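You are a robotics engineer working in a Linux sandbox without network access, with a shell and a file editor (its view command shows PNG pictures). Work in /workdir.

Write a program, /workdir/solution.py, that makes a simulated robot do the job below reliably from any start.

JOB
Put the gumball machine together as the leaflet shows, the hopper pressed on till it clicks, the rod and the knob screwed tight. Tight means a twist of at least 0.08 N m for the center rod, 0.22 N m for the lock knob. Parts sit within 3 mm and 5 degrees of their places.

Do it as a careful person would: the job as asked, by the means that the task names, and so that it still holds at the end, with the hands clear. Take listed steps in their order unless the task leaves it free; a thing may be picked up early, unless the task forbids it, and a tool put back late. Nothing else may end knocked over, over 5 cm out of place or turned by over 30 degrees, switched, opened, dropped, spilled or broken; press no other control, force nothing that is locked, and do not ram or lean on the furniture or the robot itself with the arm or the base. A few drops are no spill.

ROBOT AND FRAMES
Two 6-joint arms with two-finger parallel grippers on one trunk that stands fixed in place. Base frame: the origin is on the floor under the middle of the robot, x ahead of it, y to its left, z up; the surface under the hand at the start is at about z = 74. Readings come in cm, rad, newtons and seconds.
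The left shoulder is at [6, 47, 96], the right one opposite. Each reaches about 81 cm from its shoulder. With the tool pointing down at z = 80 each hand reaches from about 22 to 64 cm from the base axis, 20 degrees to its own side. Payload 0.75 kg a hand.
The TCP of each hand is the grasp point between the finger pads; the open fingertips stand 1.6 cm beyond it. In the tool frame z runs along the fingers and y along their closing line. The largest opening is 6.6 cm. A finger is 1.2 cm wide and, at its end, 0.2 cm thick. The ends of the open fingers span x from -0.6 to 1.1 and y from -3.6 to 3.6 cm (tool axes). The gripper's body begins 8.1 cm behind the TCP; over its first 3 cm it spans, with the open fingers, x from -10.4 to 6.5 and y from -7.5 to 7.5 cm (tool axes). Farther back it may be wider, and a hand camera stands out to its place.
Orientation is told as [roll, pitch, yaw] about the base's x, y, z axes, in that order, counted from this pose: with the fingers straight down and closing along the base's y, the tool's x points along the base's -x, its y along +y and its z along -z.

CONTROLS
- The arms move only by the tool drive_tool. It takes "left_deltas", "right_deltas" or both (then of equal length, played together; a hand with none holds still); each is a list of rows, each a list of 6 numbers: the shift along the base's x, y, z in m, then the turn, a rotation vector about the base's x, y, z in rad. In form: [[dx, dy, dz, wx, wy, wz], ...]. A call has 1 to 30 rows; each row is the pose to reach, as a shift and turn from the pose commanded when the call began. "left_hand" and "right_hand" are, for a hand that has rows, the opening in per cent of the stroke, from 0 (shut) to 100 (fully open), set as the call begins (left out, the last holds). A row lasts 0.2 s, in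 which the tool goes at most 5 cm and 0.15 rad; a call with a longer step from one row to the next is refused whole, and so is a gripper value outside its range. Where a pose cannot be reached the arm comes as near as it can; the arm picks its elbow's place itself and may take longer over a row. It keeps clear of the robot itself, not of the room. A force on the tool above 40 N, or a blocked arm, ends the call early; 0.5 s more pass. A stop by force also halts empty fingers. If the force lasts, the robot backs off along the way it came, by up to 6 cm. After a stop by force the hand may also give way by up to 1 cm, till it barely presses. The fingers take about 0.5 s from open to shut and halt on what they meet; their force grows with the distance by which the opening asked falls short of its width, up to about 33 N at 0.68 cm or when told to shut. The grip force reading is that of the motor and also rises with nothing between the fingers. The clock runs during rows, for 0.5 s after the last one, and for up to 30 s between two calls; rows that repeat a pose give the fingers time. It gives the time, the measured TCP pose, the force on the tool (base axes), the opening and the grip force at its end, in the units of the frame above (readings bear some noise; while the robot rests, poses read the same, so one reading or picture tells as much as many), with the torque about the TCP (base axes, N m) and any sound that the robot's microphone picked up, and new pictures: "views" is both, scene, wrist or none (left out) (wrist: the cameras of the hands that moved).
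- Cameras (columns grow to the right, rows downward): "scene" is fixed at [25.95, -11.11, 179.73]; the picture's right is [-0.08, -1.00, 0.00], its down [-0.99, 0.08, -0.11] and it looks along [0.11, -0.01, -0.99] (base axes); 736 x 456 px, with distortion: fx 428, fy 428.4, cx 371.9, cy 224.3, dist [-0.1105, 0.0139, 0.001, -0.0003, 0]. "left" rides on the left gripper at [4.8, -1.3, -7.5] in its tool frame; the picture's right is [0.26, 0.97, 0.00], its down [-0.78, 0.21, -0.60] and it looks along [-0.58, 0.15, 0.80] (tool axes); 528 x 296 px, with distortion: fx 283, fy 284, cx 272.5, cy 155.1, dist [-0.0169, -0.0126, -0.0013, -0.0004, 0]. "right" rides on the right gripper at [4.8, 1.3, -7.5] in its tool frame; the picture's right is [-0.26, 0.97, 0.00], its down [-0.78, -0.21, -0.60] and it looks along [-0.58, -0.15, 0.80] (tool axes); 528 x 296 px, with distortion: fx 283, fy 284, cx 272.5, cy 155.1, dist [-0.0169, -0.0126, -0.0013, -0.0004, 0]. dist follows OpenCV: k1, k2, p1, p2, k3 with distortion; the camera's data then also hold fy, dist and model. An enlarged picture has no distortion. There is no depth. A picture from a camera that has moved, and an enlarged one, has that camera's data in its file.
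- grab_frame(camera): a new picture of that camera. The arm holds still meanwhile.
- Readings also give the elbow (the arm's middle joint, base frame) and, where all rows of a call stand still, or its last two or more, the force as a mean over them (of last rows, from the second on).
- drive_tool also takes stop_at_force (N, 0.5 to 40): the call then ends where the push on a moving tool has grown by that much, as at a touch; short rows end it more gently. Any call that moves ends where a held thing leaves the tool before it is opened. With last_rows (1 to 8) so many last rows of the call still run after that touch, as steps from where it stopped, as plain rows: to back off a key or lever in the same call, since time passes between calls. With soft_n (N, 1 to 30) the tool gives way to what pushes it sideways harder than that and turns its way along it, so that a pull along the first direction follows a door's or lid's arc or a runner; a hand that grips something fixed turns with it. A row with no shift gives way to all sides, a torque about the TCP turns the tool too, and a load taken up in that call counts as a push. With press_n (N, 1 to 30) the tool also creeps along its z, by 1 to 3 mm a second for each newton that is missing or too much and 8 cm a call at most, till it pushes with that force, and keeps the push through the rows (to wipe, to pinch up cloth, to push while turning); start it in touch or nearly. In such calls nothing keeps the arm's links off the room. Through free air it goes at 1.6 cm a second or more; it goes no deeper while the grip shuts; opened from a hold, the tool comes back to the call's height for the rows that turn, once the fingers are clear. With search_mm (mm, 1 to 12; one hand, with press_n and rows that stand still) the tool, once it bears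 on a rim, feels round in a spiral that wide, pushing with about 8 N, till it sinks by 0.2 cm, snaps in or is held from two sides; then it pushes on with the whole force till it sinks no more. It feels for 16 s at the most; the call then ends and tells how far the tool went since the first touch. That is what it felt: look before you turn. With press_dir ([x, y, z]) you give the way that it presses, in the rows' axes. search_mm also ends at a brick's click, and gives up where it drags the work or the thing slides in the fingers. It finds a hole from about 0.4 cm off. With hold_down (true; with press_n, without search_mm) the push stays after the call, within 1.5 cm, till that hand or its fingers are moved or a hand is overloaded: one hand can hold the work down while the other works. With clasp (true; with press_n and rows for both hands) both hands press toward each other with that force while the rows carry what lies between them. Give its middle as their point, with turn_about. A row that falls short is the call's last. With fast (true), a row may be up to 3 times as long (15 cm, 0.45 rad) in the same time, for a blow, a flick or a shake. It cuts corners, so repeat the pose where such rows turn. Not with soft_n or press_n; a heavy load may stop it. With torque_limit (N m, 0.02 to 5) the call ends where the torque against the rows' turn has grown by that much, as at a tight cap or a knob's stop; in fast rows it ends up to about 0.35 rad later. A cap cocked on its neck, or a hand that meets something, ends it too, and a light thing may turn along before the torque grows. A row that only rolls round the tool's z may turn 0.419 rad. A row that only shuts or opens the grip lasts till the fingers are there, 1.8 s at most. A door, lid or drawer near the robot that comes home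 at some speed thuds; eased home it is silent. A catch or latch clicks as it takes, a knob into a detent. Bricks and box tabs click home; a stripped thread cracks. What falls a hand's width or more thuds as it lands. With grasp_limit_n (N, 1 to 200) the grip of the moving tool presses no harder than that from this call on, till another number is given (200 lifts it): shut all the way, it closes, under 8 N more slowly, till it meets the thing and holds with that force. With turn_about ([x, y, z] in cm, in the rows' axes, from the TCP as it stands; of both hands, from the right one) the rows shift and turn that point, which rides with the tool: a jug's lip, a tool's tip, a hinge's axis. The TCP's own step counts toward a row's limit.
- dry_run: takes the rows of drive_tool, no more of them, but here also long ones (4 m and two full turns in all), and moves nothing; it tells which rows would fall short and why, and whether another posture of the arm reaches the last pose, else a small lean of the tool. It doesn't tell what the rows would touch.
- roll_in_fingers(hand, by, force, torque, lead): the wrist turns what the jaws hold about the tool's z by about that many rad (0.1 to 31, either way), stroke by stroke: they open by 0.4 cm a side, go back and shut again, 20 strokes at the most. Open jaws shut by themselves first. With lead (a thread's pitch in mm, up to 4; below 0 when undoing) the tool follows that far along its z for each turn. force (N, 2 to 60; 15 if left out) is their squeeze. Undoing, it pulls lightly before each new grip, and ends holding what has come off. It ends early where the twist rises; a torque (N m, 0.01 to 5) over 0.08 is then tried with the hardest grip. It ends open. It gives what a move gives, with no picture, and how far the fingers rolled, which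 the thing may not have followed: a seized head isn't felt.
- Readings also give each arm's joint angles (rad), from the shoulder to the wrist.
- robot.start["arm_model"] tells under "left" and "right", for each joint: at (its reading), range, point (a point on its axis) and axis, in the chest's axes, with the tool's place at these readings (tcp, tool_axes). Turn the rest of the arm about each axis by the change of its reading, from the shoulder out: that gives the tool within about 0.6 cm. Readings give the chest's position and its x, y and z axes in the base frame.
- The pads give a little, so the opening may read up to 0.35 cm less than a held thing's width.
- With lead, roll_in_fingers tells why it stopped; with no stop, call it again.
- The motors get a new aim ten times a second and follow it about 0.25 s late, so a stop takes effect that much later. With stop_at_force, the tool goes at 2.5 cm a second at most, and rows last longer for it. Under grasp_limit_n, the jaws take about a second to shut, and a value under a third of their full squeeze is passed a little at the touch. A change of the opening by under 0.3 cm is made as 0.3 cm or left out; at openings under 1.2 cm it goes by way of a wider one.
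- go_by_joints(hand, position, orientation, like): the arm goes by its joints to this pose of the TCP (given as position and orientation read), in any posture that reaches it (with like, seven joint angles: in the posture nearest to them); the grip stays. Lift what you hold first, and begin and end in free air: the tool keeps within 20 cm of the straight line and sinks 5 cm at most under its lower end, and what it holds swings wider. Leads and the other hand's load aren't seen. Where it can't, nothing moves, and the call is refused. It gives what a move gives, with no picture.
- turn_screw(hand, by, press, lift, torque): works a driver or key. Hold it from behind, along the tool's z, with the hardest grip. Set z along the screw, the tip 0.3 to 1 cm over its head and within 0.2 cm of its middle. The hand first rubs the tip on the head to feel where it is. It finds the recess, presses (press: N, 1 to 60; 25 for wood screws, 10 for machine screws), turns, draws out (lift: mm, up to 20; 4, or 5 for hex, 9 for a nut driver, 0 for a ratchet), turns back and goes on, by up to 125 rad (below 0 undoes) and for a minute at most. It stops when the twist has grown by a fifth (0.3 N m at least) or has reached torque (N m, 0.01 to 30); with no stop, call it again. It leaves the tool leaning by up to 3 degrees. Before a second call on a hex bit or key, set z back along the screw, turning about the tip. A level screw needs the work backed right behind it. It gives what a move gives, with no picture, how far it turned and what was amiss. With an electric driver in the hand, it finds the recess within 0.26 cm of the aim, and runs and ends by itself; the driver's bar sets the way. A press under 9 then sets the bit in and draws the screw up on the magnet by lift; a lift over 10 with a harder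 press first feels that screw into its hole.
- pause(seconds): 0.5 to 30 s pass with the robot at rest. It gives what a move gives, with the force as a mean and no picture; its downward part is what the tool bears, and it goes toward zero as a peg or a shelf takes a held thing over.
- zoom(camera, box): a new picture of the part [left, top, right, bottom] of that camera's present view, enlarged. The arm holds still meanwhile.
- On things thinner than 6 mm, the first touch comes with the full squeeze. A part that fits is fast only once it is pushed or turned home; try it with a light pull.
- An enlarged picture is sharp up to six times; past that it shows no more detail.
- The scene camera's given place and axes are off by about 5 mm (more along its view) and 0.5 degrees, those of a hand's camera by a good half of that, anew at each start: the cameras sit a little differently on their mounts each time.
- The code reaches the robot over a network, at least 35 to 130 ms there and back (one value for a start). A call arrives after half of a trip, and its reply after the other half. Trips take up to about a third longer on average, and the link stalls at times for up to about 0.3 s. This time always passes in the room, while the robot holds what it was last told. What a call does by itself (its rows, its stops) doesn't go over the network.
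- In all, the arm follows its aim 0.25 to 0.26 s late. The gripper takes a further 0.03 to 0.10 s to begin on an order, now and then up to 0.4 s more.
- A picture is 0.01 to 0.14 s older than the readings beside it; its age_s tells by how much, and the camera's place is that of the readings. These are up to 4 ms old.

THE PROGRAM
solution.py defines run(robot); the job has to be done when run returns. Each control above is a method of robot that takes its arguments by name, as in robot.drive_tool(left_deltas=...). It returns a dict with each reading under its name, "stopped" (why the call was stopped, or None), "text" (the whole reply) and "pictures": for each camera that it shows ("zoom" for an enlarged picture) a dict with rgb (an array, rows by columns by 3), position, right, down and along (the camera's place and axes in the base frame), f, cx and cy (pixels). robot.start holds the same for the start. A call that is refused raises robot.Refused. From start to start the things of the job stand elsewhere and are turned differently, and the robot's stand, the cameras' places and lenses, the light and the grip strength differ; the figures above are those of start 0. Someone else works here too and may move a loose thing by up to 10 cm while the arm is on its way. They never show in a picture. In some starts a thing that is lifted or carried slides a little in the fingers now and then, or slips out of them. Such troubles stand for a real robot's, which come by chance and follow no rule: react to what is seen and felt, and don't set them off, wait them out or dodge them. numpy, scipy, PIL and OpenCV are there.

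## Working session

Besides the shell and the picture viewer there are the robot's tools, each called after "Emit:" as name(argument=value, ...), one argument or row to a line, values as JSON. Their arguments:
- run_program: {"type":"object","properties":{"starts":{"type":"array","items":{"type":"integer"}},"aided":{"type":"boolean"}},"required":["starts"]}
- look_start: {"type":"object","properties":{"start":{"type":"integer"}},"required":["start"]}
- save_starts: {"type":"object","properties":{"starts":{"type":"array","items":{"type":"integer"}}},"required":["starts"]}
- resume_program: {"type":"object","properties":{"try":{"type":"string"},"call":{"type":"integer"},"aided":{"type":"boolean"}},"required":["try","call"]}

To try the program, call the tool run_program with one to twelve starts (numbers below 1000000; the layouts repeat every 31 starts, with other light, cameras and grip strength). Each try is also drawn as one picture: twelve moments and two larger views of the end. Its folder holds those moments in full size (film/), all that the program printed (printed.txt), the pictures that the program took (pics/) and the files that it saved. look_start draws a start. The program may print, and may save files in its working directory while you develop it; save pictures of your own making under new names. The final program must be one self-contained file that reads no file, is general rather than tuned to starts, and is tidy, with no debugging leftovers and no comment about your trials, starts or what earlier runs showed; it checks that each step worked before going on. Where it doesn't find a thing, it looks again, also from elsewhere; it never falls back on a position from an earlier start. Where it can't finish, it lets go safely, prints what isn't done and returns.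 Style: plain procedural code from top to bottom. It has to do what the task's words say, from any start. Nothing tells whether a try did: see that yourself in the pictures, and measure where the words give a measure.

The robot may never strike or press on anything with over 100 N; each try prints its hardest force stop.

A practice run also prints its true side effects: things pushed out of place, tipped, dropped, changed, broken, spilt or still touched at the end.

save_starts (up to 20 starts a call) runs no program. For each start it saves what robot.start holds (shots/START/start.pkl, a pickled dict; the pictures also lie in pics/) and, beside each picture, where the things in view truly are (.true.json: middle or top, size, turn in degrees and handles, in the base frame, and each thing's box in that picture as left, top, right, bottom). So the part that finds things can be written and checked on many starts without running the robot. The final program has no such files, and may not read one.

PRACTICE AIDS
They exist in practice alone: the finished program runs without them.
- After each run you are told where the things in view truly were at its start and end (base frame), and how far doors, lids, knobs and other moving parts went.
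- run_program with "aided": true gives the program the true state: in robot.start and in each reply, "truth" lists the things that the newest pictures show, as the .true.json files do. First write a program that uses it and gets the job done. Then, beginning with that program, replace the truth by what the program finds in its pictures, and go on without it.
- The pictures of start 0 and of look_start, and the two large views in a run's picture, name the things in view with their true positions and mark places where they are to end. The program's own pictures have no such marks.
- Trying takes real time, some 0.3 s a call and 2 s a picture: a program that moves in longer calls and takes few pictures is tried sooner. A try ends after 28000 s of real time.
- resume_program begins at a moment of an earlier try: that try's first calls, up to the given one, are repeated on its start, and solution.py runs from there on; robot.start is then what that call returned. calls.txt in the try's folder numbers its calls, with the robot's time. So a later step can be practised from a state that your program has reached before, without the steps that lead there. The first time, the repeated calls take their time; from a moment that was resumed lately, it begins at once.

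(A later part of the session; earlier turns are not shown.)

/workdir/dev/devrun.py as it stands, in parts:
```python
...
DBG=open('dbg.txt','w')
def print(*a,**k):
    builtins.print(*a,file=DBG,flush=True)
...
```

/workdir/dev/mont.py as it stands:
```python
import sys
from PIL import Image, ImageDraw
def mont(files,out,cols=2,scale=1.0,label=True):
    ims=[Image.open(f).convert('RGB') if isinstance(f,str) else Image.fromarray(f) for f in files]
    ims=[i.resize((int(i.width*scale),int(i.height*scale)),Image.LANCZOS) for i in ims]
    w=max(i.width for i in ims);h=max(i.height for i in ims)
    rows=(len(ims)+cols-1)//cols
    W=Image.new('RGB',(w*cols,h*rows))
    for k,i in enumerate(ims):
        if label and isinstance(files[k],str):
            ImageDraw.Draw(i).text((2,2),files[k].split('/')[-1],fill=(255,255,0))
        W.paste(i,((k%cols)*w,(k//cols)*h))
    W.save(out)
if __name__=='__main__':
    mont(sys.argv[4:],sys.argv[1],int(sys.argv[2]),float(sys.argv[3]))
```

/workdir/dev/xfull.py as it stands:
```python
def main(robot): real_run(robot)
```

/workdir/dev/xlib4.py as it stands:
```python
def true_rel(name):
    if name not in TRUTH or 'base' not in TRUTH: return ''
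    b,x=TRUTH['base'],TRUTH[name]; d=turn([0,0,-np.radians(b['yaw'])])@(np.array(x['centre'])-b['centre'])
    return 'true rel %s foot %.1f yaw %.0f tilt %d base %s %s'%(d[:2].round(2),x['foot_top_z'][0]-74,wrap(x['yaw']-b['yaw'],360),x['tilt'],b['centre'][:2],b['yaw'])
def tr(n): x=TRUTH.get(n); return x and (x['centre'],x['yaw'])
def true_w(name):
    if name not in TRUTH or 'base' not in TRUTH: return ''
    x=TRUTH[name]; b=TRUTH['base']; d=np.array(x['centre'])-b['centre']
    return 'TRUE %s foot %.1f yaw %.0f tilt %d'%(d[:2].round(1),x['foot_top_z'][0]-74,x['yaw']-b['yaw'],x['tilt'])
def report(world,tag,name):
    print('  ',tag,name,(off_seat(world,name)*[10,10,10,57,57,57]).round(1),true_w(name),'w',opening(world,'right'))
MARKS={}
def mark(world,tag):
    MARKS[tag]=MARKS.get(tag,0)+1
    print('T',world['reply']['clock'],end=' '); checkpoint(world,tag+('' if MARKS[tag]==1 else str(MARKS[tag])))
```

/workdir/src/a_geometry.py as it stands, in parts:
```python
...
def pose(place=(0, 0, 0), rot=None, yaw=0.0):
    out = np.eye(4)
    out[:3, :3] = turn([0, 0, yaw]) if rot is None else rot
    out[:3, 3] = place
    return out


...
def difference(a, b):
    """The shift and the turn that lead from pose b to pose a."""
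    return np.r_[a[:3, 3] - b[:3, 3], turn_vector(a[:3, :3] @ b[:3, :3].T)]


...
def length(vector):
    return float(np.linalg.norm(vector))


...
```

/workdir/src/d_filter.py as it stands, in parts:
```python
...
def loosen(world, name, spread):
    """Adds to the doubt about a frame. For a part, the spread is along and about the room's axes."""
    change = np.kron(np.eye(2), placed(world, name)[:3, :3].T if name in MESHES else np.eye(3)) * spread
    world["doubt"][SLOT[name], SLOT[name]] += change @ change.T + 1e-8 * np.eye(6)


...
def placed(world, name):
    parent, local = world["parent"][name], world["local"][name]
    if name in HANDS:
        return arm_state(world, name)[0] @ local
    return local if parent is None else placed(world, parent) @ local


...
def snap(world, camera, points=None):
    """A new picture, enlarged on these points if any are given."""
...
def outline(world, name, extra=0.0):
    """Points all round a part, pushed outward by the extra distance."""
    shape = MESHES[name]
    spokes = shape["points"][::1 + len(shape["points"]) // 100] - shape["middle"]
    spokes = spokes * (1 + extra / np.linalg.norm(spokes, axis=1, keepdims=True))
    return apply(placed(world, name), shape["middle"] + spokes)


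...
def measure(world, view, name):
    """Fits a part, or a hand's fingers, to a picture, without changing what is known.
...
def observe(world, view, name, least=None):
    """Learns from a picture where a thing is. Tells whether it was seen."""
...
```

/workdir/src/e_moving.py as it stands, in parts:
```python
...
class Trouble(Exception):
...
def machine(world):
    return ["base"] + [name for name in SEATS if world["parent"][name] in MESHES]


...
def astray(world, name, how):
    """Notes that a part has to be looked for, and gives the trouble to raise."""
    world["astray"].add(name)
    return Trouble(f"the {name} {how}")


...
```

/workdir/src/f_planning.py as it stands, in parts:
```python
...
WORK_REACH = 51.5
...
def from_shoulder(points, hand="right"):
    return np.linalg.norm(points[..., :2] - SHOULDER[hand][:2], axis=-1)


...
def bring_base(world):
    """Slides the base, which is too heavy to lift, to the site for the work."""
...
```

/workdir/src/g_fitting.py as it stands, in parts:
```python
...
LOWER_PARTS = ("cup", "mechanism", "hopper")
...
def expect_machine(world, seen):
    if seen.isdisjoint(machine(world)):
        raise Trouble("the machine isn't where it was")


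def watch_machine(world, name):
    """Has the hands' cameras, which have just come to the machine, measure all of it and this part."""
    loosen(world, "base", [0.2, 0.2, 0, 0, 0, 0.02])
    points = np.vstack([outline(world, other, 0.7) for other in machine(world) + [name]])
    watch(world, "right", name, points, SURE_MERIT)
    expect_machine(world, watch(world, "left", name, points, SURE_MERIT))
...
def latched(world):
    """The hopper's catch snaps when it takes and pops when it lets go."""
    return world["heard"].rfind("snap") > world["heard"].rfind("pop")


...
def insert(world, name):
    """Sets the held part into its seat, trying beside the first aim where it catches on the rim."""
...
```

```bash
cd /workdir; cat > /tmp/e.py <<'EOF'
import sys; sys.path.insert(0,'dev'); from sub import sub
sub('g_fitting.py','''        raise Trouble("the machine isn't where it was")


def watch_machine(world, name):
    """Has the hands' cameras, which have just come to the machine, measure all of it and this part."""
    loosen(world, "base", [0.2, 0.2, 0, 0, 0, 0.02])
    points = np.vstack([outline(world, other, 0.7) for other in machine(world) + [name]])
''','''        raise astray(world, "base", "isn't where it was")


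def has_moved(world, view):
    """Tells whether the machine fits a picture clearly better some way off; a few straight edges can mislead."""
    names = ["base"] + ["hopper"] * latched(world)
    trial = dict(world, local=dict(world["local"]), offsets=dict(world["offsets"]), doubt=world["doubt"].copy())
    loosen(trial, "base", [4, 4, 0, 0, 0, 0.03])
    observe(trial, view, names[-1])

    def merit(state):
        fits = [fit for fit in (measure(state, view, name) for name in names) if fit]
        return sum(fit["merit"] * fit["count"] for fit in fits) / (1 + sum(fit["count"] for fit in fits))

    aside = length(difference(placed(trial, "base"), placed(world, "base"))[:2])
    print("   moved?", round(aside, 2), round(merit(trial), 2), round(merit(world), 2))  # DBG
    return aside > 1.0 and merit(trial) > merit(world) + 0.05


def watch_machine(world, name):
    """Has the hands' cameras, which have just come to the machine, measure all of it and this part."""
    loosen(world, "base", [0.2, 0.2, 0, 0, 0, 0.02])
    points = np.vstack([outline(world, other, 0.7) for other in machine(world) + [name]])
    if has_moved(world, snap(world, "left", points)):
        raise astray(world, "base", "has been moved")
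''')
EOF
dev/py /tmp/e.py; cat src/f_planning.py; cat dev/x22.py
```

```text
# ---------------------------------------------------------------- making room and bringing things within reach

WORK_REACH = 51.5
MARGIN = 0.6
HAND_OVER = np.array([30.0, 0.0, TABLE_Z])
SPOTS = GRID[::5, ::5].reshape(-1, 3)
NO_LANE = np.zeros((0, 3))
# The rounded boxes about the machine as it grows.
ROD_TOP = 23.3
WITH_BASE, WITH_HOPPER, WITH_GLOBE = (5.2, 5.2, 0, 9.0), (5.2, 5.2, 0, 13.5), (0, 0, 6.0, ROD_TOP)


def footprint(name, place, extra=0.0):
    """Points all over the ground that a part covers at this place."""
    place, (x, y, radius, _) = (place, PLINTH) if name == "base" else body_of(name, place)
    angles = (np.arange(24) + 0.5) * np.pi / 12
    ways = np.column_stack([np.cos(angles), np.sin(angles), np.zeros(24)])
    rim = np.clip(ways * 1.6, -1, 1) * [x, y, 0] + ways * (radius + extra)
    return apply(place, np.vstack([rim, 0.65 * rim[::2], 0.3 * rim[::4]]))


def on_map(layer, points):
    cells = np.clip(np.round((points - GRID[0, 0])[..., :2] / CELL).astype(int), 0, np.array(GRID.shape[:2]) - 1)
    return layer[cells[..., 0], cells[..., 1]]


def from_shoulder(points, hand="right"):
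    return np.linalg.norm(points[..., :2] - SHOULDER[hand][:2], axis=-1)


def room_for(name, hand, grip, place):
    """The points that an arm takes up when it grips a part at this place."""
    return arm_points(hand, place @ grip, hand_points(open_width(name, grip)))


def hindrance(world, things, points, margin=0.0):
    """What it costs to have these points clear: for the things that must be moved first, and for coming near others."""
    gaps = np.array([clearance(world, [], points)] + [gap_to(thing, points) for thing in things]) - margin
    tolls = np.array([np.inf] + [thing[2] for thing in things])
    return tolls[gaps < 0.6].sum() + 0.5 * (3 - gaps[gaps >= 0.6].min(initial=3))


def grip_cost(world, things, name, hand, grip, place, margin=0.0):
    tool = place @ grip
    body = apply(tool, HAND_POINTS)
    if not in_reach(hand, tool, SPAN - margin) or body[:, 2].min() < TABLE_Z + 1.6:
        return np.inf
    risky = (on_map(world["clutter"], body[body[:, 2] < TABLE_Z + 7]).any()
             or any(length(difference(tool, bump) * [1, 1, 0.5, 15, 15, 15]) < 8 for bump in world["bumps"]))
    return (hindrance(world, things, room_for(name, hand, grip, place), margin) + 3 * lean_of(tool) + 15 * risky
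            + 0.2 * abs(joints_for(hand, tool)[5]) + 0.15 * max(length(wrist_of(hand, tool)) - 56, 0))


def grip_choices(world, things, name, place, margin=0.0):
    """The ways to take a part at this place, best first, as (cost, hand, tool pose in the part's frame)."""
    choices = [(grip_cost(world, things, name, hand, grip, place, margin), hand, grip)
               for grip in (low_grips(name, place) if tipped(place) else grips(name)) for hand in HANDS]
    return sorted([choice for choice in choices if choice[0] < np.inf], key=lambda choice: choice[0])


def around(world, name, fixed=()):
    """What the hand has to keep clear of when it goes for a part."""
    return obstacles(world, machine(world) if name in machine(world) else [name], fixed)


def grown_machine(world, name):
    """The room that the machine takes up by the time a part is due, at the site that is meant for it."""
    site = pose(world["shift"]) @ placed(world, "base")
    bodies = [BODIES["base"]] + [WITH_HOPPER] * (name not in LOWER_PARTS) + [WITH_GLOBE] * (name in UPPER_PARTS)
    return [(site, body, np.inf) for body in bodies]


def plan_fitting(world, name, choices):
    """The cost of the best of these grips with which the right hand can fit a part, that grip, and the part's seat."""
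    _, spot, count, _ = SEATS[name]
    site, best = grown_machine(world, name)[0][0], (np.inf, None, None)
    top = ROD_TOP + 1 if name in UPPER_PARTS else spot[2] + 5
    for cost, hand, grip in choices:
        straight = grip[2, 2] < -0.999 or name not in ("cup", "mechanism", "globe")
        across = name not in LENGTHS or grip_width(name, grip) in (LENGTHS["cup"], GRIPS["mechanism"][1])
        if hand == "right" and across and straight and stands_up(grip) and cost < best[0]:
            for yaw in np.arange(count) * 2 * np.pi / count:
                tool = raised(site @ pose(spot, yaw=yaw) @ grip, top - spot[2])
                total = cost + 0.4 * abs(wrap(hand_yaw(tool) - 0.4)) + 0.1 * max(length(wrist_of(hand, tool)) - 57, 0)
                if total < best[0] and in_reach(hand, tool, SPAN + 1.5):
                    best = (total, grip, pose(spot, yaw=yaw))
    return best


def effort(world, name, place, passes):
    """Roughly what it will cost to fit a part from this place, given the cost of having each hand pass it on."""
    things = obstacles(world, machine(world) + [name]) + grown_machine(world, name)
    choices = grip_choices(world, things, name, place, MARGIN)
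    onward = [cost + passes[hand] for cost, hand, grip in choices if stands_up(grip) or turns_over(grip, place)]
    return min([plan_fitting(world, name, choices)[0]] + onward)


def plan_place(world, name, choices, lane, fixed):
    """The cost, hand, grip and place for setting a part down off the lane, where it is handy for fitting."""
    things, size = obstacles(world, [name], fixed) + grown_machine(world, "cup"), BODIES[name][1] + BODIES[name][2]
    low = lane[lane[:, 2] < TABLE_Z + BODIES[name][3] + 1]
    spots = SPOTS[on_map(world["area"], SPOTS) > min(size, 4.5) - 0.7]
    spots = spots[np.linalg.norm(spots[:, None, :2] - low[:, :2], axis=2).min(1, initial=99) > 1.2 * size + 1.2]
    later = (3 * ramp(from_shoulder(spots), 55, 62) + 6 * ramp(from_shoulder(spots), 66, 74) * (not len(lane))
             + 1.5 * ramp(np.linalg.norm(spots - things[-1][0][:3, 3], axis=1), 19, 11))
    if name not in LOWER_PARTS:
        later += ramp(np.linalg.norm(spots - HAND_OVER, axis=1), 14, 6)
    guesses = later + sum(np.where(sideways_gap(thing, spots) < size + 1.2, thing[2], 0) for thing in things)
    plans, kinds, now = [], [], placed(world, name)
    for cost, hand, grip in choices:
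        kinds.append((hand, round(grip[2, 0], 2), grip_width(name, grip)))
        rest = rest_with(name, grip, now)
        release = inverse(raised(rest, TABLE_Z)) @ eased(raised(rest @ grip, TABLE_Z))
        for swing in (0, 0.5, -0.5, 1.2, -1.2)[:(kinds.count(kinds[-1]) == 1) * (5 if tipped(now) else 3)]:
            ahead = pose(yaw=swing - hand_yaw(rest @ grip)) @ rest
            able = [in_reach(hand, pose([SHOULDER[hand][0] + far, SHOULDER[hand][1], TABLE_Z]) @ ahead @ release)
                    for far in range(130)]
            reach = np.array(able)[from_shoulder(spots, hand).astype(int)]
            for k in [k for k in np.argsort(guesses) if reach[k] and guesses[k] < np.inf][:120:3]:
                place = pose(spots[k], yaw=heading(hand, spots[k])) @ ahead
                there = (grip_cost(world, things, name, hand, release, place)
                         + hindrance(world, things, footprint(name, place, 0.6)))
                plans.append((cost + there + later[k] + 15 * tilt_of(rest), hand, grip, place))
    best, judged = (np.inf, None, None, None), []
    passes = {"left": 6, "right": 4}
    if not (len(lane) or fixed):
        passes = {"left": 40, "right": 30 if "right" in [kind[0] for kind in kinds] else 4}
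    for plan in sorted(plans, key=lambda plan: plan[0]):
        if plan[0] >= best[0] or len(judged) >= (100 if tipped(now) else 25):
            break
        if all(length((plan[3] - other) * [0, 0, 5, 1]) > 2 for other in judged):
            judged.append(plan[3])
            best = min(best, (plan[0] + effort(world, name, plan[3], passes), *plan[1:]), key=lambda plan: plan[0])
    return best


def make_room(world, points, lane, fixed):
    """Moves one loose part out of the room that these points take up. Tells whether any was in the way."""
    for name in loose(world):
        if name not in fixed and gap_to(body_of(name, placed(world, name)), points) < 0.6:
            relay(world, name, np.vstack([points, lane]), fixed)
            return True
    return False


def relay(world, name, lane=NO_LANE, fixed=()):
    """Moves a part to a handier place off the lane, after those that hinder this, or notes that it is stuck."""
    for _ in range(6):
        choices = grip_choices(world, around(world, name, fixed), name, placed(world, name))
        cost, hand, grip, place = plan_place(world, name, choices, lane, fixed)
        if cost == np.inf:
            break
        print("   relay", name, round(cost, 1), hand, place[:2, 3], round(np.degrees(tilt_of(grip @ pose(rot=DOWN)))))  # DBG
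        room = [room_for(name, hand, grip, end) for end in (placed(world, name), place)] + [footprint(name, place, 0.6)]
        if not make_room(world, np.vstack(room), lane, (*fixed, name)):
            pick(world, name, hand, grip)
            put_down(world, hand, raised(place, placed(world, "table")[2, 3] - TABLE_Z))
            review(world)
            world["stuck"].clear()
            return
    print("   stuck", name)  # DBG
    world["stuck"].add(name)


def fetch(world, name):
    """Gets a part into the right hand, with a grip that suits its seat."""
    for _ in range(6):
        choices = grip_choices(world, around(world, name), name, placed(world, name))
        cost, grip, world["seats"][name] = plan_fitting(world, name, choices)
        if grip is None or cost > choices[0][0] + 7 and name not in world["stuck"]:
            relay(world, name)
        elif not make_room(world, room_for(name, "right", grip, placed(world, name)), NO_LANE, (name,)):
            print("   fetch", name, round(cost, 1), round(np.degrees(tilt_of(grip @ pose(rot=DOWN)))))  # DBG
            pick(world, name, "right", grip)
            return
    world["stuck"].clear()
    raise astray(world, name, "can't be brought within reach")


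def plan_site(world):
    """The shift of the base after which the right hand can work upright over it and all parts can be reached."""
    base = placed(world, "base")
    sites = SPOTS[from_shoulder(SPOTS) < WORK_REACH - 0.7]
    ground = 0.8 * footprint("base", pose(rot=base[:3, :3]))
    shifts = sites[on_map(world["area"], sites[:, None] + ground).min(1) > 0] - base[:3, 3]
    if from_shoulder(base[:3, 3]) < WORK_REACH:
        shifts = np.vstack([np.zeros(3), shifts[np.linalg.norm(shifts, axis=1) > 2]])
    sites, lengths = base[:3, 3] + shifts, np.linalg.norm(shifts, axis=1)
    costs = (2 * (lengths > 0) + 0.1 * lengths + 0.2 * np.abs(from_shoulder(sites) - 48)
             + 8 * ramp(np.linalg.norm(sites - HAND_OVER, axis=1), 17, 8))
    for name in loose(world) + ["stand"]:
        place = placed(world, name)
        way = footprint(name, place) - np.linspace(0.1, 1, 10)[:, None, None, None] * shifts[:, None]
        gaps = gap_to((base, PLINTH), way).min(0)
        toll = 100 if name in ("stand", "rod", *world["stuck"]) else TOLLS[name]
        costs += np.where((gaps < 1.2) & (lengths > 0), toll, 0) + 0.5 * ramp(gaps, 4, 1)
        if name != "stand":
            choices = [choice for margin in (MARGIN, 0) for choice in
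                       grip_choices(world, obstacles(world, ["base", name]), name, place, margin)][:40]
            body = WITH_BASE if name in LOWER_PARTS else WITH_HOPPER
            now = grip_choices(world, around(world, name), name, place)
            least = np.full(len(shifts), now[0][0] + 8 if now and name != "rod" else 50.0)
            for cost, hand, grip in choices:
                gaps = gap_to((base, body), room_for(name, hand, grip, place) - shifts[:, None])
                tight = 5 * (not in_reach(hand, place @ grip, SPAN - MARGIN)) + 5 * ramp(gaps, 2, 1)
                least = np.where(gaps > 1, np.minimum(least, cost + tight + 4 * (hand == "left")), least)
            costs += least
    return shifts[costs.argmin()]


def plan_slide(world, shift):
    """The hand and the grip that can slide the base farthest along this shift, and the places on the way."""
    base, things, best = placed(world, "base"), around(world, "base"), (np.inf,)
    for _, hand, grip in grip_choices(world, things, "base", base):
        way = [pose(share * shift) @ base for share in np.linspace(0, 1, 11)]
        costs = np.maximum.accumulate([grip_cost(world, things, "base", hand, grip, place) for place in way])
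        for tenths in range(1, 11):
            best = min(best, (costs[tenths] - 0.7 * tenths, hand, grip, way[:tenths + 1]), key=lambda plan: plan[0])
    if best[0] == np.inf:
        raise Trouble("no hand can slide the base")
    return best[1:]


def slide_base(world, hand, grip, shift):
    grasp(world, "base", hand, grip)
    start = placed(world, hand)
    goal = pose(shift) @ start
    glide(world, hand, [goal], pace=1.0, free=False)
    glide(world, hand, [pose(difference(goal, placed(world, hand))[:3] * [1, 1, 0]) @ goal], pace=0.7, free=False)
    glide(world, hand, [placed(world, hand)], free=False)
    set_fingers(world, hand, open_width("base", grip))
    world["local"]["base"] = pose(difference(placed(world, hand), start)[:3] * [1, 1, 0]) @ world["local"]["base"]
    glide(world, hand, [raised(placed(world, hand), 6)], pace=1.5)
    find(world, ["base"])


def bring_base(world):
    """Slides the base, which is too heavy to lift, to the site for the work."""
    for _ in range(12):
        world["shift"] = shift = plan_site(world)
        if not shift.any():
            return
        places = [pose(share * shift) @ placed(world, "base") for share in np.linspace(0.1, 1, 10)]
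        lane = np.vstack([footprint("base", place, 0.6) for place in places])
        if not (make_room(world, lane, NO_LANE, ("rod",)) or keep_in_reach(world, WITH_BASE, lane)):
            hand, grip, way = plan_slide(world, shift)
            if not make_room(world, np.vstack([room_for("base", hand, grip, place) for place in way]), lane, ()):
                print("   slide", hand, shift, len(way), round(np.degrees(tilt_of(grip @ pose(rot=DOWN)))))  # DBG
                slide_base(world, hand, grip, (way[-1] - way[0])[:3, 3])
    raise Trouble("the base can't be brought within reach")


def keep_in_reach(world, body, lane=NO_LANE):
    """Moves one part that the machine would put out of reach if it had this size. Tells whether there was any."""
    for name in loose(world):
        things = obstacles(world, machine(world) + [name]) + [(grown_machine(world, name)[0][0], body, np.inf)]
        if (name not in LOWER_PARTS or body[3] <= 9) and name not in ("rod", *world["stuck"]):
            if not grip_choices(world, things, name, placed(world, name), MARGIN):
                relay(world, name, lane)
                return True
    return False


def prepare(world, name):
    """Sees to it that the machine, grown by this part, will leave the later ones within reach."""
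    if name == "cup":
        bring_base(world)
    for _ in range(6 * (name in ("hopper", "rod"))):
        if not keep_in_reach(world, WITH_HOPPER if name == "hopper" else WITH_GLOBE):
            break


import glob
def find_cp(robot,pattern):
    c=robot.start['clock']
    for f in glob.glob(pattern):
        w=pickle.load(open(f,'rb'))[0]
        if abs(w['reply']['clock']-c)<3 and length(np.array(w['reply']['right_position'])-robot.start['right_position'])<.3 and f.count('_')==2: return f
    raise Exception('no cp')
def main(robot):
    f=find_cp(robot,'/workdir/runs/%s_start*/cp_*.pkl'%RUN); name=f.split('cp_')[1][:-4].rstrip('0123456789')
    world=restore(robot,f); names=list(SEATS); k=names.index(name)
    if 'clutter' not in world:
        world['bumps']=[]; clear_hands(world); view=overview(world,'scene'); bare=sampled(view,bare_table(world,view),GRID)>.5
        world["clutter"] = cv2.dilate(cv2.erode((~(world['area']>0) & ~bare).astype(np.uint8), np.ones((9, 9))), np.ones((21, 21)))
        cv2.imwrite('clutter.png',np.dstack([world['clutter']*200,bare*200,(world['area']>0)*200]).astype(np.uint8)[::-1,::-1])
    assemble(world,names[k:k+COUNT]); clear_hands(world); say(world['heard'][-20:])
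```

```bash
cd /workdir; cat > /tmp/mv.py <<'EOF'
import pickle,glob,re,numpy as np,sys,os
for run in sorted(glob.glob('runs/0[5678]*')):
    if not os.path.exists(run+'/log.pkl') or not os.path.exists(run+'/dbg.txt'): continue
    txt=open(run+'/dbg.txt').read()
    if "lost ['base" in txt or "machine isn't" in txt or "base isn't" in txt:
        L=pickle.load(open(run+'/log.pkl','rb'))['log']
        cps=[(int(m[2]),m[1]) for m in re.finditer(r'CHECKPOINT (\w+) (\d+)',txt)]
        last=None; out=[]
        for i,(n,kw,rep) in enumerate(L):
            t=rep.get('truth')
            if not t: continue
            for x in (t if isinstance(t,list) else t['things']):
                if x['name'].split()[-1]=='base':
                    c=np.array(x['centre'][:2]+[x['yaw']])
                    if last is not None and np.linalg.norm((c-last)[:2])>1.5: out.append((i,[k for j,k in cps if j<=i][-1:],last.tolist(),c.tolist()))
                    last=c
        print(run,txt.count('   slide'),out)
EOF
python3 /tmp/mv.py
```

```text
runs/062_start33 2 [(38, ['cup'], [54.3, -14.5, -90.0], [58.7, -6.4, -94.0]), (61, ['cup2'], [58.7, -6.4, -94.0], [46.7, -16.3, -95.0])]
runs/068_start39 2 [(50, ['cup'], [46.7, -16.3, -91.0], [44.3, -24.5, -90.0]), (59, ['cup'], [44.2, -25.2, -90.0], [46.7, -16.6, -90.0]), (264, ['cup2'], [46.6, -16.2, -91.0], [42.7, -12.4, -93.0])]
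runs/068_start40 3 [(76, ['cup'], [46.9, -4.6, -80.0], [35.5, -13.2, -82.0]), (88, ['cup'], [35.1, -13.5, -82.0], [35.2, -19.4, -82.0]), (114, ['cup2'], [35.3, -19.4, -82.0], [35.3, -17.2, -82.0])]
runs/068_start44 2 [(65, ['cup'], [53.2, -13.6, -86.0], [48.0, -11.6, -87.0]), (87, ['cup2'], [48.0, -11.7, -87.0], [46.1, -15.4, -87.0])]
```

```bash
cd /workdir; grep -n -B25 -A12 "machine isn't" runs/068_start39/dbg.txt | cut -c1-170; cat runs/085_start1006/calls.txt | sed -n 60,150p | cut -c1-110
```

```text
568-   obs396 #465 right hopper n481 m0.67 s2 [ 0.1 -0.9 -0.1  0.1  0.1  0. ]
569-   obs397 #469 right hopper n436 m0.58 s1 [-0.5 -0.4  0.2  0.1 -0.  -0.1]
570-   pick miss [-0.6 -0.3 -0.9 -0.3  0.   0.2]
571-   width hopper 0.91
572-   obs398 #477 right hopper n403 m0.52 s0 [-0.1 -0.2  0.3  1.1 -0.9  0.2]
573-   obs399 #477 right hopper n406 m0.53 s0 [ 0.1 -0.   0.4  0.3 -0.2  0. ]
574-   obs400 #477 right hopper n403 m0.52 s0 [-0.1 -0.2  0.3  1.1 -0.9  0.2]
575-T 715.6
576-CHECKPOINT hopper_held 477
577-   obs401 #483 right hopper n411 m0.53 s1 [ 0.2  0.2  0.1 -0.7  0.8 -0.1]
578-   obs402 #483 right hopper n412 m0.51 s0 [-0.1  0.  -0.1 -0.2  0.   0. ]
579-   obs403 #483 right hopper n411 m0.53 s1 [ 0.2  0.2  0.1 -0.7  0.8 -0.1]
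580-   obs404 #484 left hopper n232 m0.22 s4 [-0.7 -1.8  0.4  0.2  0.7 -0.3]
581-   plug [np.float64(0.02), np.float64(0.03)] ([29.1, -10.0, 114.7], 162.0) -18
582-   obs405 #491 right hopper n441 m0.54 s0 [ 0.   0.  -0.  -0.1  0.1 -0.2]
583-   obs406 #491 right hopper n444 m0.53 s0 [ 0.   0.  -0.  -0.   0.  -0.2]
584-   obs407 #491 right hopper n441 m0.54 s0 [ 0.   0.  -0.  -0.1  0.1 -0.2]
585-   obs408 #491 right mechanism none
586-   obs409 #491 right cup none
587-   obs410 #491 right base none
588-   obs411 #492 left base n284 m0.05 s7 [ 1.7 -3.2  3.7 -0.6  0.  -0.4]
589-   obs412 #492 left cup none
590-   obs413 #492 left mechanism n60 m0.03 s1 [-2.4  0.9  0.1  0.   0.1 -0. ]
591-   obs414 #492 left hopper n302 m0.22 s20 [ 0.7  4.1 -7.7  0.6 -0.2  0.4]
592-   over hopper [-1.9  1.  26.5 -0.   0.1 -0.3] TRUE [-0.2  0.2] foot 11.1 yaw 270 tilt 0 w 0.91
593:hopper: the machine isn't where it was; trying again
594-T 749.9
595-CHECKPOINT hopper2 492
596-   obs415 #499 right hopper n418 m0.57 s0 [ 0.1 -0.  -0.2 -0.1  0.1  0.1]
597-   obs416 #499 right hopper n415 m0.57 s0 [ 0.2 -0.1 -0.3 -0.2  0.1  0.3]
598-   obs417 #499 right hopper n418 m0.57 s0 [ 0.1 -0.  -0.2 -0.1  0.1  0.1]
599-   obs418 #509 scene base n163 m0.70 s1 [-0.9 -1.   3.6 -0.   0.   0.3]
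600-   obs419 #509 scene hopper n145 m0.80 s0 [-1.4 -0.9  4.3 -0.   0.  -0.2]
601-   obs420 #509 scene wheel n125 m0.85 s1 [-1.   1.   1.5  0.  -0.   0. ]
602-   obs421 #509 scene plate n74 m0.56 s0 [-0.9  0.1  1.6  0.  -0.  -0.1]
603-   obs422 #509 scene globe n500 m0.56 s4 [  5.4  -1.6 -15.3   0.    0.   -0.3]
604-   obs423 #509 scene ring n115 m0.86 s1 [ 0.3  1.4 -6.   0.  -0.  -0.1]
605-   obs424 #509 scene lid n73 m0.87 s1 [-0.8  1.7  4.2 -0.  -0.  -0.1]
60 94.9 s drive_tool
61 95.0 s zoom
62 95.2 s zoom
63 97.2 s drive_tool
64 97.2 s zoom
65 98.5 s drive_tool
66 100.7 s drive_tool
67 102.9 s drive_tool
68 102.9 s zoom
69 105.1 s drive_tool
70 107.3 s drive_tool
71 109.5 s drive_tool
72 111.4 s drive_tool
73 115.0 s drive_tool
74 116.6 s drive_tool
75 117.9 s drive_tool
76 119.5 s drive_tool
77 121.7 s drive_tool
78 126.7 s drive_tool
79 127.8 s drive_tool
80 128.6 s go_by_joints
81 128.6 s zoom
82 129.1 s zoom
83 141.5 s drive_tool
84 142.8 s drive_tool
85 142.9 s zoom
86 143.1 s zoom
87 143.1 s zoom
88 145.1 s drive_tool
89 145.2 s zoom
90 146.2 s drive_tool
91 148.5 s drive_tool
92 150.4 s drive_tool
93 150.5 s zoom
94 152.7 s drive_tool
95 154.9 s drive_tool
96 156.9 s drive_tool
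97 158.6 s drive_tool
98 158.7 s zoom
99 163.9 s drive_tool
100 167.1 s drive_tool
101 172.2 s drive_tool
102 173.4 s drive_tool
103 173.4 s zoom
104 173.9 s zoom
105 176.0 s drive_tool
106 178.6 s drive_tool
107 179.3 s go_by_joints
108 184.3 s drive_tool
109 186.1 s drive_tool
110 186.8 s go_by_joints
111 188.4 s drive_tool
112 193.4 s drive_tool
113 196.6 s drive_tool
114 196.6 s zoom
115 199.0 s drive_tool
116 200.8 s drive_tool
117 202.3 s drive_tool
118 204.5 s drive_tool
119 209.6 s drive_tool
120 211.6 s drive_tool
121 212.3 s go_by_joints
122 212.4 s zoom
123 212.5 s zoom
124 212.9 s zoom
125 213.0 s zoom
126 213.4 s zoom
127 225.2 s drive_tool
128 225.2 s zoom
129 225.3 s zoom
130 225.4 s zoom
131 227.3 s drive_tool
132 227.4 s zoom
133 228.5 s drive_tool
134 230.6 s drive_tool
135 232.8 s drive_tool
136 234.5 s drive_tool
137 234.6 s zoom
138 236.8 s drive_tool
139 238.8 s drive_tool
140 240.7 s drive_tool
141 240.7 s zoom
142 244.2 s drive_tool
143 249.3 s drive_tool
144 250.1 s drive_tool
145 250.1 s zoom
146 250.6 s zoom
147 255.7 s drive_tool
148 257.3 s drive_tool
149 258.1 s go_by_joints
150 259.6 s drive_tool
```

```bash
cd /workdir; P=runs/085_start1006/pics; ls $P | grep png | sed -n 40,75p | tr '\n' ' '; dev/py dev/mont.py /tmp/a.png 4 0.7 $(ls $P/*.png | awk -F/ '{n=$NF+0; if (n>=103 && n<=146) print}'); grep -n -i "stop\|force" runs/085_start1006/calls.txt | head
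```

```text
1007_zoom.png 1008_zoom.png 1009_zoom.png 100_zoom.png 1015_zoom.png 1016_zoom.png 1020_zoom.png 1021_zoom.png 1024_zoom.png 1029_zoom.png 1035_zoom.png 1040_zoom.png 1041_zoom.png 1044_zoom.png 1045_zoom.png 1049_zoom.png 104_zoom.png 1050_zoom.png 1052_zoom.png 1053_zoom.png 1059_zoom.png 105_zoom.png 1060_zoom.png 1062_zoom.png 1063_zoom.png 1064_zoom.png 1068_zoom.png 1069_zoom.png 106_zoom.png 108_zoom.png 113_zoom.png 119_zoom.png 125_zoom.png 126_zoom.png 139_zoom.png 148_zoom.png 
```

View /tmp/a.png

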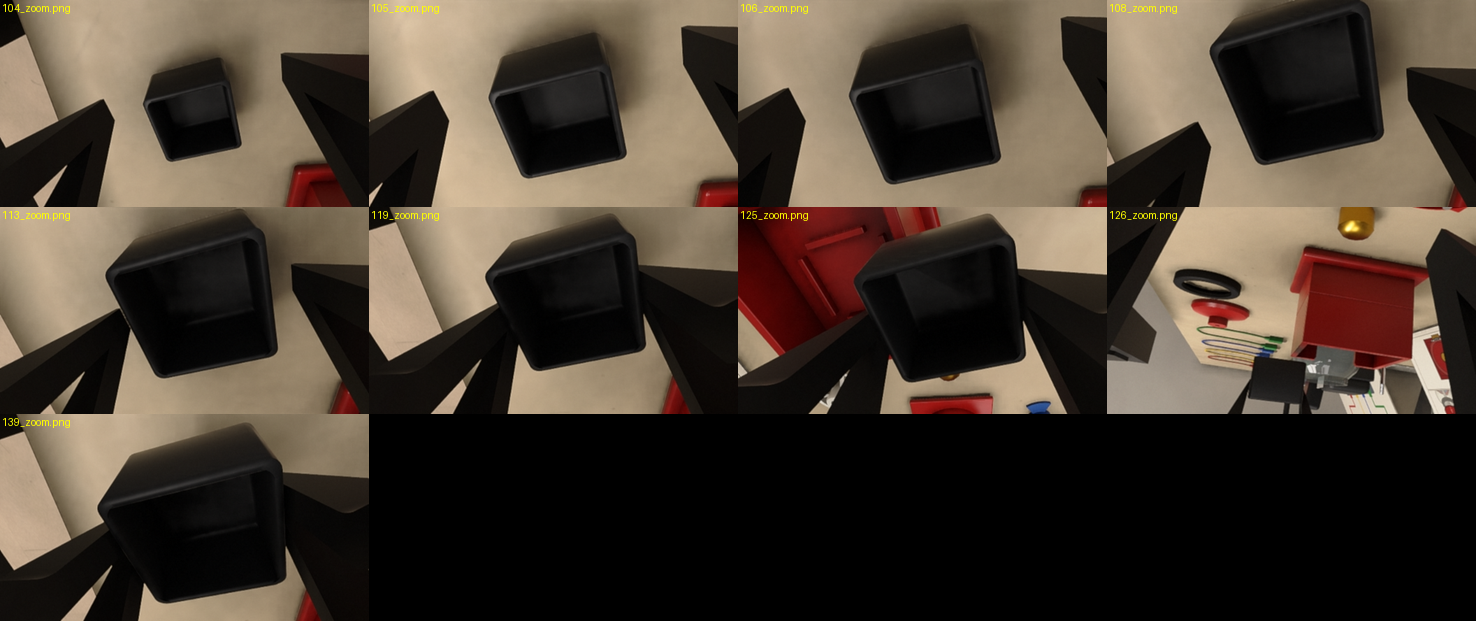

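```bash
cd /workdir; cat > /tmp/e.py <<'EOF'
import sys; sys.path.insert(0,'dev'); from sub import sub
sub('f_planning.py','''    if name == "cup":
        bring_base(world)''','''    if name == "cup" or name in LOWER_PARTS and from_shoulder(placed(world, "base")[:3, 3]) > WORK_REACH + 1.5:
        bring_base(world)''')
EOF
dev/py /tmp/e.py
cat > dev/x23.py <<'EOF'
_bring=bring_over; FOOLED=set(); RNG=np.random.default_rng(5)
def bring_over(world,name):
    if name not in FOOLED:
        FOOLED.add(name); d,a=RNG.uniform(2,6),RNG.uniform(0,6.28)+world['reply']['clock']
        world['local']['base']=pose([d*np.cos(a),d*np.sin(a),0])@world['local']['base']; print('FOOL',name,round(d,1),round(np.degrees(a))%360)
    _bring(world,name)
EOF
dev/mk.sh dev/xlib4.py dev/xfull.py dev/x23.py
```

```text
(no output)
```

Emit:
run_program(
  starts=[301,302,303,304],
  aided=true,
)

```text
start 301: the program ran to its end; ended at 2924 s after 1614 calls; force stops 0; side effects: none; picture: runs/087_start301/film.png
truly, at the start (base frame, cm): machine base middle [42.6, -1.5, 78.5], turned -89.0 degrees; coin cup middle [29.3, 15.1, 75.9], turned 105.0 degrees; coin mechanism middle [33.9, 22.9, 76.2], turned -72.0 degrees; candy wheel middle [56.7, -8.7, 75.2], turned 54.0 degrees; brush plate middle [63.7, 19.9, 74.8], turned 48.0 degrees; globe middle [55.0, -32.8, 78.8], turned 93.0 degrees; sealing ring middle [27.8, -9.2, 74.6], turned 19.0 degrees; machine lid middle [32.0, -31.8, 75.5], turned -137.0 degrees; hopper middle [46.7, 16.5, 76.5], turned -92.0 degrees; center rod middle [53.3, -17.5, 79.9], turned 90.0 degrees; lock knob middle [31.1, 4.6, 75.0], turned -159.0 degrees; gumball machine leaflet middle [76.6, -9.4, 87.3], turned -95.0 degrees
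truly, at the end (base frame, cm): machine base middle [39.4, -15.6, 78.5], turned -89.0 degrees; coin cup middle [40.2, -15.6, 80.1], turned -89.0 degrees; coin mechanism middle [34.3, -15.7, 80.7], turned -89.0 degrees; candy wheel middle [39.5, -15.6, 84.9], turned 62.0 degrees; brush plate middle [39.8, -15.8, 85.3], turned 62.0 degrees; globe middle [39.4, -15.6, 88.4], turned 95.0 degrees; sealing ring middle [39.4, -15.6, 93.1], turned 21.0 degrees; machine lid middle [39.4, -15.7, 94.6], turned -133.0 degrees; hopper middle [39.4, -15.6, 85.0], turned -89.0 degrees; center rod middle [39.4, -15.6, 91.8], turned -119.0 degrees; lock knob middle [39.4, -15.6, 97.2], turned 121.0 degrees; green lead middle [31.0, -56.5, 74.3]; green plug middle [41.7, -61.7, 74.6], turned -90.0 degrees; green plug middle [41.7, -51.3, 74.6], turned -90.0 degrees; blue plug middle [41.8, -68.3, 74.6], turned -90.0 degrees; green tray middle [46.6, 54.5, 75.4], turned -90.0 degrees

start 302: the program ran to its end; ended at 2941 s after 1650 calls; force stops 3, the hardest at 44 N; side effects: none; picture: runs/087_start302/film.png
truly, at the start (base frame, cm): machine base middle [47.9, -9.6, 78.5], turned -96.0 degrees; coin cup middle [29.6, 16.9, 75.9], turned 40.0 degrees; coin mechanism middle [31.9, -2.9, 76.2], turned 101.0 degrees; candy wheel middle [55.5, 4.8, 75.2], turned 74.0 degrees; brush plate middle [59.1, 19.8, 74.8], turned 173.0 degrees; globe middle [52.7, -32.4, 78.8], turned -37.0 degrees; sealing ring middle [31.9, -14.4, 74.6], turned -50.0 degrees; machine lid middle [33.8, -29.5, 75.5], turned -75.0 degrees; hopper middle [40.6, 14.5, 76.5], turned 4.0 degrees; center rod middle [58.3, -17.5, 79.9], turned 90.0 degrees; lock knob middle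 [58.6, -8.4, 75.0], turned 14.0 degrees
truly, at the end (base frame, cm): machine base middle [43.4, -18.8, 78.5], turned -106.0 degrees; coin mechanism middle [38.3, -17.4, 80.6], turned -106.0 degrees; candy wheel middle [43.4, -18.8, 84.9], turned 45.0 degrees; brush plate middle [43.5, -18.7, 85.3], turned 135.0 degrees; globe middle [43.4, -18.7, 88.4], turned -20.0 degrees; sealing ring middle [43.4, -18.8, 93.1], turned -7.0 degrees; machine lid middle [43.4, -18.9, 94.6], turned -1.0 degrees; hopper middle [43.3, -18.8, 85.0], turned -106.0 degrees; center rod middle [43.4, -18.8, 91.8], turned -16.0 degrees; lock knob middle [43.4, -18.8, 97.2], turned -81.0 degrees; green lead middle [36.0, -56.5, 74.3]; green plug middle [46.7, -61.7, 74.6], turned -90.0 degrees; green plug middle [46.7, -51.3, 74.6], turned -90.0 degrees; blue plug middle [46.8, -68.3, 74.6], turned -90.0 degrees; green tray middle [51.6, 54.5, 75.4], turned -90.0 degrees

start 303: the program ran to its end; ended at 2926 s after 1592 calls; force stops 0; side effects: none; picture: runs/087_start303/film.png
truly, at the start (base frame, cm): machine base middle [41.3, -11.7, 78.5], turned 5.0 degrees; coin cup middle [33.0, -25.0, 75.9], turned 119.0 degrees; coin mechanism middle [44.0, 16.9, 76.2], turned -133.0 degrees; candy wheel middle [28.9, 19.7, 75.2], turned 30.0 degrees; brush plate middle [55.5, 18.6, 74.8], turned 90.0 degrees; globe middle [53.8, -37.1, 78.8], turned 161.0 degrees; sealing ring middle [49.2, 2.1, 74.6], turned 179.0 degrees; machine lid middle [34.0, -37.9, 75.5], turned 13.0 degrees; hopper middle [34.8, 3.7, 76.5], turned -105.0 degrees; center rod middle [53.3, -17.5, 79.9], turned 90.0 degrees; lock knob middle [27.6, -13.5, 75.0], turned -3.0 degrees
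truly, at the end (base frame, cm): machine base middle [41.7, -12.7, 78.5], turned 9.0 degrees; coin mechanism middle [42.6, -17.9, 80.6], turned 9.0 degrees; candy wheel middle [41.7, -12.7, 84.9], turned -51.0 degrees; brush plate middle [41.8, -13.1, 85.3], turned 9.0 degrees; globe middle [41.8, -12.8, 88.4], turned 174.0 degrees; sealing ring middle [41.8, -12.8, 93.1], turned -172.0 degrees; machine lid middle [41.8, -12.8, 94.6], turned 24.0 degrees; hopper middle [41.7, -12.7, 85.0], turned -171.0 degrees; center rod middle [41.7, -12.7, 91.8], turned -21.0 degrees; lock knob middle [41.7, -12.7, 97.2], turned -156.0 degrees; green lead middle [31.0, -56.5, 74.3]; green plug middle [41.7, -61.7, 74.6], turned -90.0 degrees; green plug middle [41.7, -51.3, 74.6], turned -90.0 degrees; blue plug middle [41.8, -68.3, 74.6], turned -90.0 degrees; green tray middle [46.6, 54.5, 75.4], turned -90.0 degrees; price flag middle [63.8, 60.0, 78.8], turned -90.0 degrees

start 304: the program ran to its end; ended at 1945 s after 1147 calls; force stops 0; side effects: none; picture: runs/087_start304/film.png
truly, at the start (base frame, cm): machine base middle [53.9, -16.4, 78.5], turned 172.0 degrees; coin cup middle [51.6, 0.1, 75.9], turned -141.0 degrees; coin mechanism middle [36.5, -7.6, 76.2], turned 64.0 degrees; candy wheel middle [41.4, 3.7, 75.2], turned 170.0 degrees; brush plate middle [67.1, 21.9, 74.8], turned 158.0 degrees; globe middle [62.6, -32.6, 78.8], turned 10.0 degrees; sealing ring middle [38.3, -23.3, 74.6], turned 97.0 degrees; machine lid middle [41.3, -37.2, 75.5], turned -175.0 degrees; hopper middle [42.2, 17.2, 76.5], turned -161.0 degrees; center rod middle [63.3, -17.5, 79.9], turned 90.0 degrees; lock knob middle [55.4, 9.3, 75.0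], turned 118.0 degrees
truly, at the end (base frame, cm): machine base middle [39.2, -14.6, 78.5], turned 173.0 degrees; coin mechanism middle [39.9, -9.4, 80.6], turned 173.0 degrees; candy wheel middle [39.1, -14.7, 84.9], turned 114.0 degrees; brush plate middle [39.3, -14.9, 85.3], turned 53.0 degrees; globe middle [53.5, -28.7, 78.8], turned 77.0 degrees; sealing ring middle [37.1, -27.4, 74.6], turned 84.0 degrees; machine lid middle [41.3, -37.2, 75.5], turned -175.0 degrees; hopper middle [39.2, -14.6, 85.0], turned 173.0 degrees; center rod middle [68.6, -18.8, 76.1], turned -79.0 degrees; lock knob middle [55.4, 9.3, 75.0], turned 118.0 degrees; green lead middle [41.1, -56.5, 74.3]; green plug middle [51.8, -61.7, 74.6], turned -90.0 degrees; green plug middle [51.8, -51.3, 74.6], turned -90.0 degrees; blue plug middle [51.8, -68.3, 74.6], turned -90.0 degrees; green tray middle [56.6, 54.5, 75.4], turned -90.0 degrees
```

```bash
cd /workdir; for r in runs/087_*; do echo == $r; grep -E "FOOL|moved\?|trying again|Stopped|put together|pop|thud|stuck|Traceback|lost|stopped" $r/dbg.txt | cut -c1-170; done
```

```text
== runs/087_start301
cup: the cup isn't where it was; trying again
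   lost ['cup']
FOOL cup 5.2 308
   moved? 4.93 0.74 0.3
cup: the base has been moved; trying again
   lost ['base']
   moved? 0.25 0.71 0.72
FOOL mechanism 4.1 25
   moved? 4.05 0.65 0.19
mechanism: the base has been moved; trying again
   lost ['base']
   moved? 0.17 0.64 0.63
FOOL hopper 2.2 80
   moved? 2.31 0.61 0.61
FOOL wheel 3.6 115
   moved? 4.07 0.69 0.23
wheel: the base has been moved; trying again
   lost ['base']
   moved? 0.17 0.6 0.61
FOOL plate 2.2 208
   moved? 2.1 0.54 0.22
plate: the base has been moved; trying again
   lost ['base']
   moved? 0.11 0.54 0.55
FOOL rod 4.6 119
   moved? 4.55 0.56 0.21
rod: the base has been moved; trying again
   lost ['base']
rod: the rod isn't where it was; trying again
   lost ['rod']
   moved? 0.35 0.6 0.61
FOOL globe 3.7 150
   moved? 3.42 0.58 0.34
globe: the base has been moved; trying again
   lost ['base']
   moved? 0.14 0.64 0.63
FOOL ring 5.6 327
   moved? 5.53 0.54 0.11
ring: the base has been moved; trying again
   lost ['base']
   moved? 0.09 0.5 0.52
FOOL lid 3.6 322
   moved? 3.83 0.37 0.1
lid: the base has been moved; trying again
   lost ['base']
   moved? 0.1 0.42 0.46
FOOL knob 4.7 256
   moved? 5.15 0.35 0.11
knob: the base has been moved; trying again
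   lost ['base']
   moved? 1.25 0.36 0.38
The gumball machine is put together.
== runs/087_start302
FOOL cup 5.2 266
   moved? 8.79 0.52 0.11
cup: the base has been moved; trying again
   lost ['base']
   moved? 1.47 0.62 0.61
FOOL mechanism 4.1 17
   moved? 3.85 0.6 0.11
mechanism: the base has been moved; trying again
   lost ['base']
   moved? 0.31 0.54 0.53
FOOL hopper 2.2 141
   moved? 1.98 0.6 0.38
hopper: the base has been moved; trying again
   lost ['base']
   moved? 0.58 0.56 0.58
FOOL wheel 3.6 158
   moved? 3.35 0.59 0.3
wheel: the base has been moved; trying again
   lost ['base']
   moved? 0.35 0.64 0.63
FOOL plate 2.2 69
   moved? 2.05 0.55 0.28
plate: the base has been moved; trying again
   lost ['base']
   moved? 0.21 0.54 0.54
FOOL rod 4.6 44
   moved? 4.2 0.59 0.13
rod: the base has been moved; trying again
   lost ['base']
rod: the rod isn't where it was; trying again
   lost ['rod']
rod: the rod isn't where it was; trying again
   lost ['rod']
   moved? 0.71 0.62 0.63
FOOL globe 3.7 245
   moved? 3.9 0.56 0.2
globe: the base has been moved; trying again
   lost ['base']
   moved? 0.52 0.64 0.63
FOOL ring 5.6 202
   moved? 5.68 0.39 0.16
ring: the base has been moved; trying again
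   lost ['base']
   moved? 0.5 0.38 0.41
FOOL lid 3.6 66
   moved? 3.38 0.4 0.2
lid: the base has been moved; trying again
   #1244 drive_tool: stopped in row 6 (right hand): the force on the tool passed its limit at 43 N (the readings are from after the stop); the commanded pose is now the m
lid: the right hand was stopped on its way; trying again
   #1251 drive_tool: stopped in row 5 (right hand): the force on the tool passed its limit at 44 N (the readings are from after the stop); the commanded pose is now the m
lid: the right hand was stopped on its way; trying again
   #1259 drive_tool: stopped in row 1 (right hand): the force on the tool passed its limit at 42 N (the readings are from after the stop); the commanded pose is now the m
   lost ['base']
   moved? 1.21 0.32 0.32
FOOL knob 4.7 107
   moved? 0.0 0.5 0.13
knob: the base isn't where it was; trying again
   lost ['base']
   moved? 1.36 0.34 0.39
The gumball machine is put together.
== runs/087_start303
FOOL cup 5.2 232
   moved? 4.04 0.66 0.61
cup: the base isn't where it was; trying again
   lost ['base']
cup: the base isn't where it was; trying again
   lost ['base']
   moved? 1.11 0.7 0.69
   #201 drive_tool: stopped in row 6 (left hand): the held thing left the tool; the commanded pose is now the measured one
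mechanism: the mechanism slipped out of the fingers; trying again
   lost ['mechanism']
FOOL mechanism 4.1 104
   moved? 4.21 0.64 0.18
mechanism: the base has been moved; trying again
   lost ['base']
   moved? 0.3 0.63 0.63
FOOL hopper 2.2 248
   moved? 2.16 0.6 0.4
hopper: the base has been moved; trying again
   #388 drive_tool: heard: thud | stopped in row 15 (right hand): the held thing left the tool; the commanded pose is now the measured one
hopper: the hopper slipped out of the fingers; trying again
   lost ['base', 'hopper']
   moved? 0.3 0.63 0.63
FOOL wheel 3.6 182
   moved? 3.16 0.64 0.33
wheel: the base has been moved; trying again
   lost ['base']
   moved? 0.99 0.65 0.62
FOOL plate 2.2 359
   moved? 2.11 0.61 0.37
plate: the base has been moved; trying again
   lost ['base']
   moved? 0.43 0.61 0.61
FOOL rod 4.6 0
   moved? 4.59 0.58 0.24
rod: the base has been moved; trying again
   lost ['base']
rod: the rod isn't where it was; trying again
   lost ['rod']
   moved? 0.4 0.62 0.59
FOOL globe 3.7 204
   moved? 3.75 0.62 0.31
globe: the base has been moved; trying again
   lost ['base']
   moved? 0.22 0.64 0.62
FOOL ring 5.6 39
   moved? 5.5 0.48 0.09
ring: the base has been moved; trying again
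   lost ['base']
   moved? 0.13 0.52 0.48
FOOL lid 3.6 91
   moved? 3.57 0.48 0.25
lid: the base has been moved; trying again
   lost ['base']
   moved? 0.39 0.46 0.45
FOOL knob 4.7 234
   moved? 5.14 0.33 0.12
knob: the base has been moved; trying again
   lost ['base']
   moved? 0.49 0.42 0.42
The gumball machine is put together.
== runs/087_start304
FOOL cup 5.2 17
   moved? 6.04 0.64 0.16
cup: the base has been moved; trying again
   lost ['base']
   moved? 0.84 0.58 0.57
FOOL mechanism 4.1 112
   moved? 4.23 0.54 0.1
mechanism: the base has been moved; trying again
   lost ['base']
   moved? 0.32 0.58 0.58
FOOL hopper 2.2 220
   moved? 2.17 0.57 0.22
hopper: the base has been moved; trying again
   lost ['base']
   moved? 0.07 0.59 0.59
FOOL wheel 3.6 22
   moved? 3.91 0.63 0.19
wheel: the base has been moved; trying again
   lost ['base']
   moved? 0.36 0.62 0.63
FOOL plate 2.2 289
   moved? 2.2 0.6 0.43
plate: the base has been moved; trying again
   lost ['base']
   moved? 0.14 0.57 0.59
FOOL rod 4.6 292
   moved? 4.68 0.56 0.16
rod: the base has been moved; trying again
   lost ['base']
rod: the rod isn't where it was; trying again
   lost ['rod']
rod: not found: rod; trying again
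   lost ['rod']
rod: not found: rod; trying again
   lost ['rod']
rod: the rod isn't where it was; trying again
   lost ['rod']
Stopped: the rod isn't where it was. Not done: rod, globe, ring, lid, knob.
```

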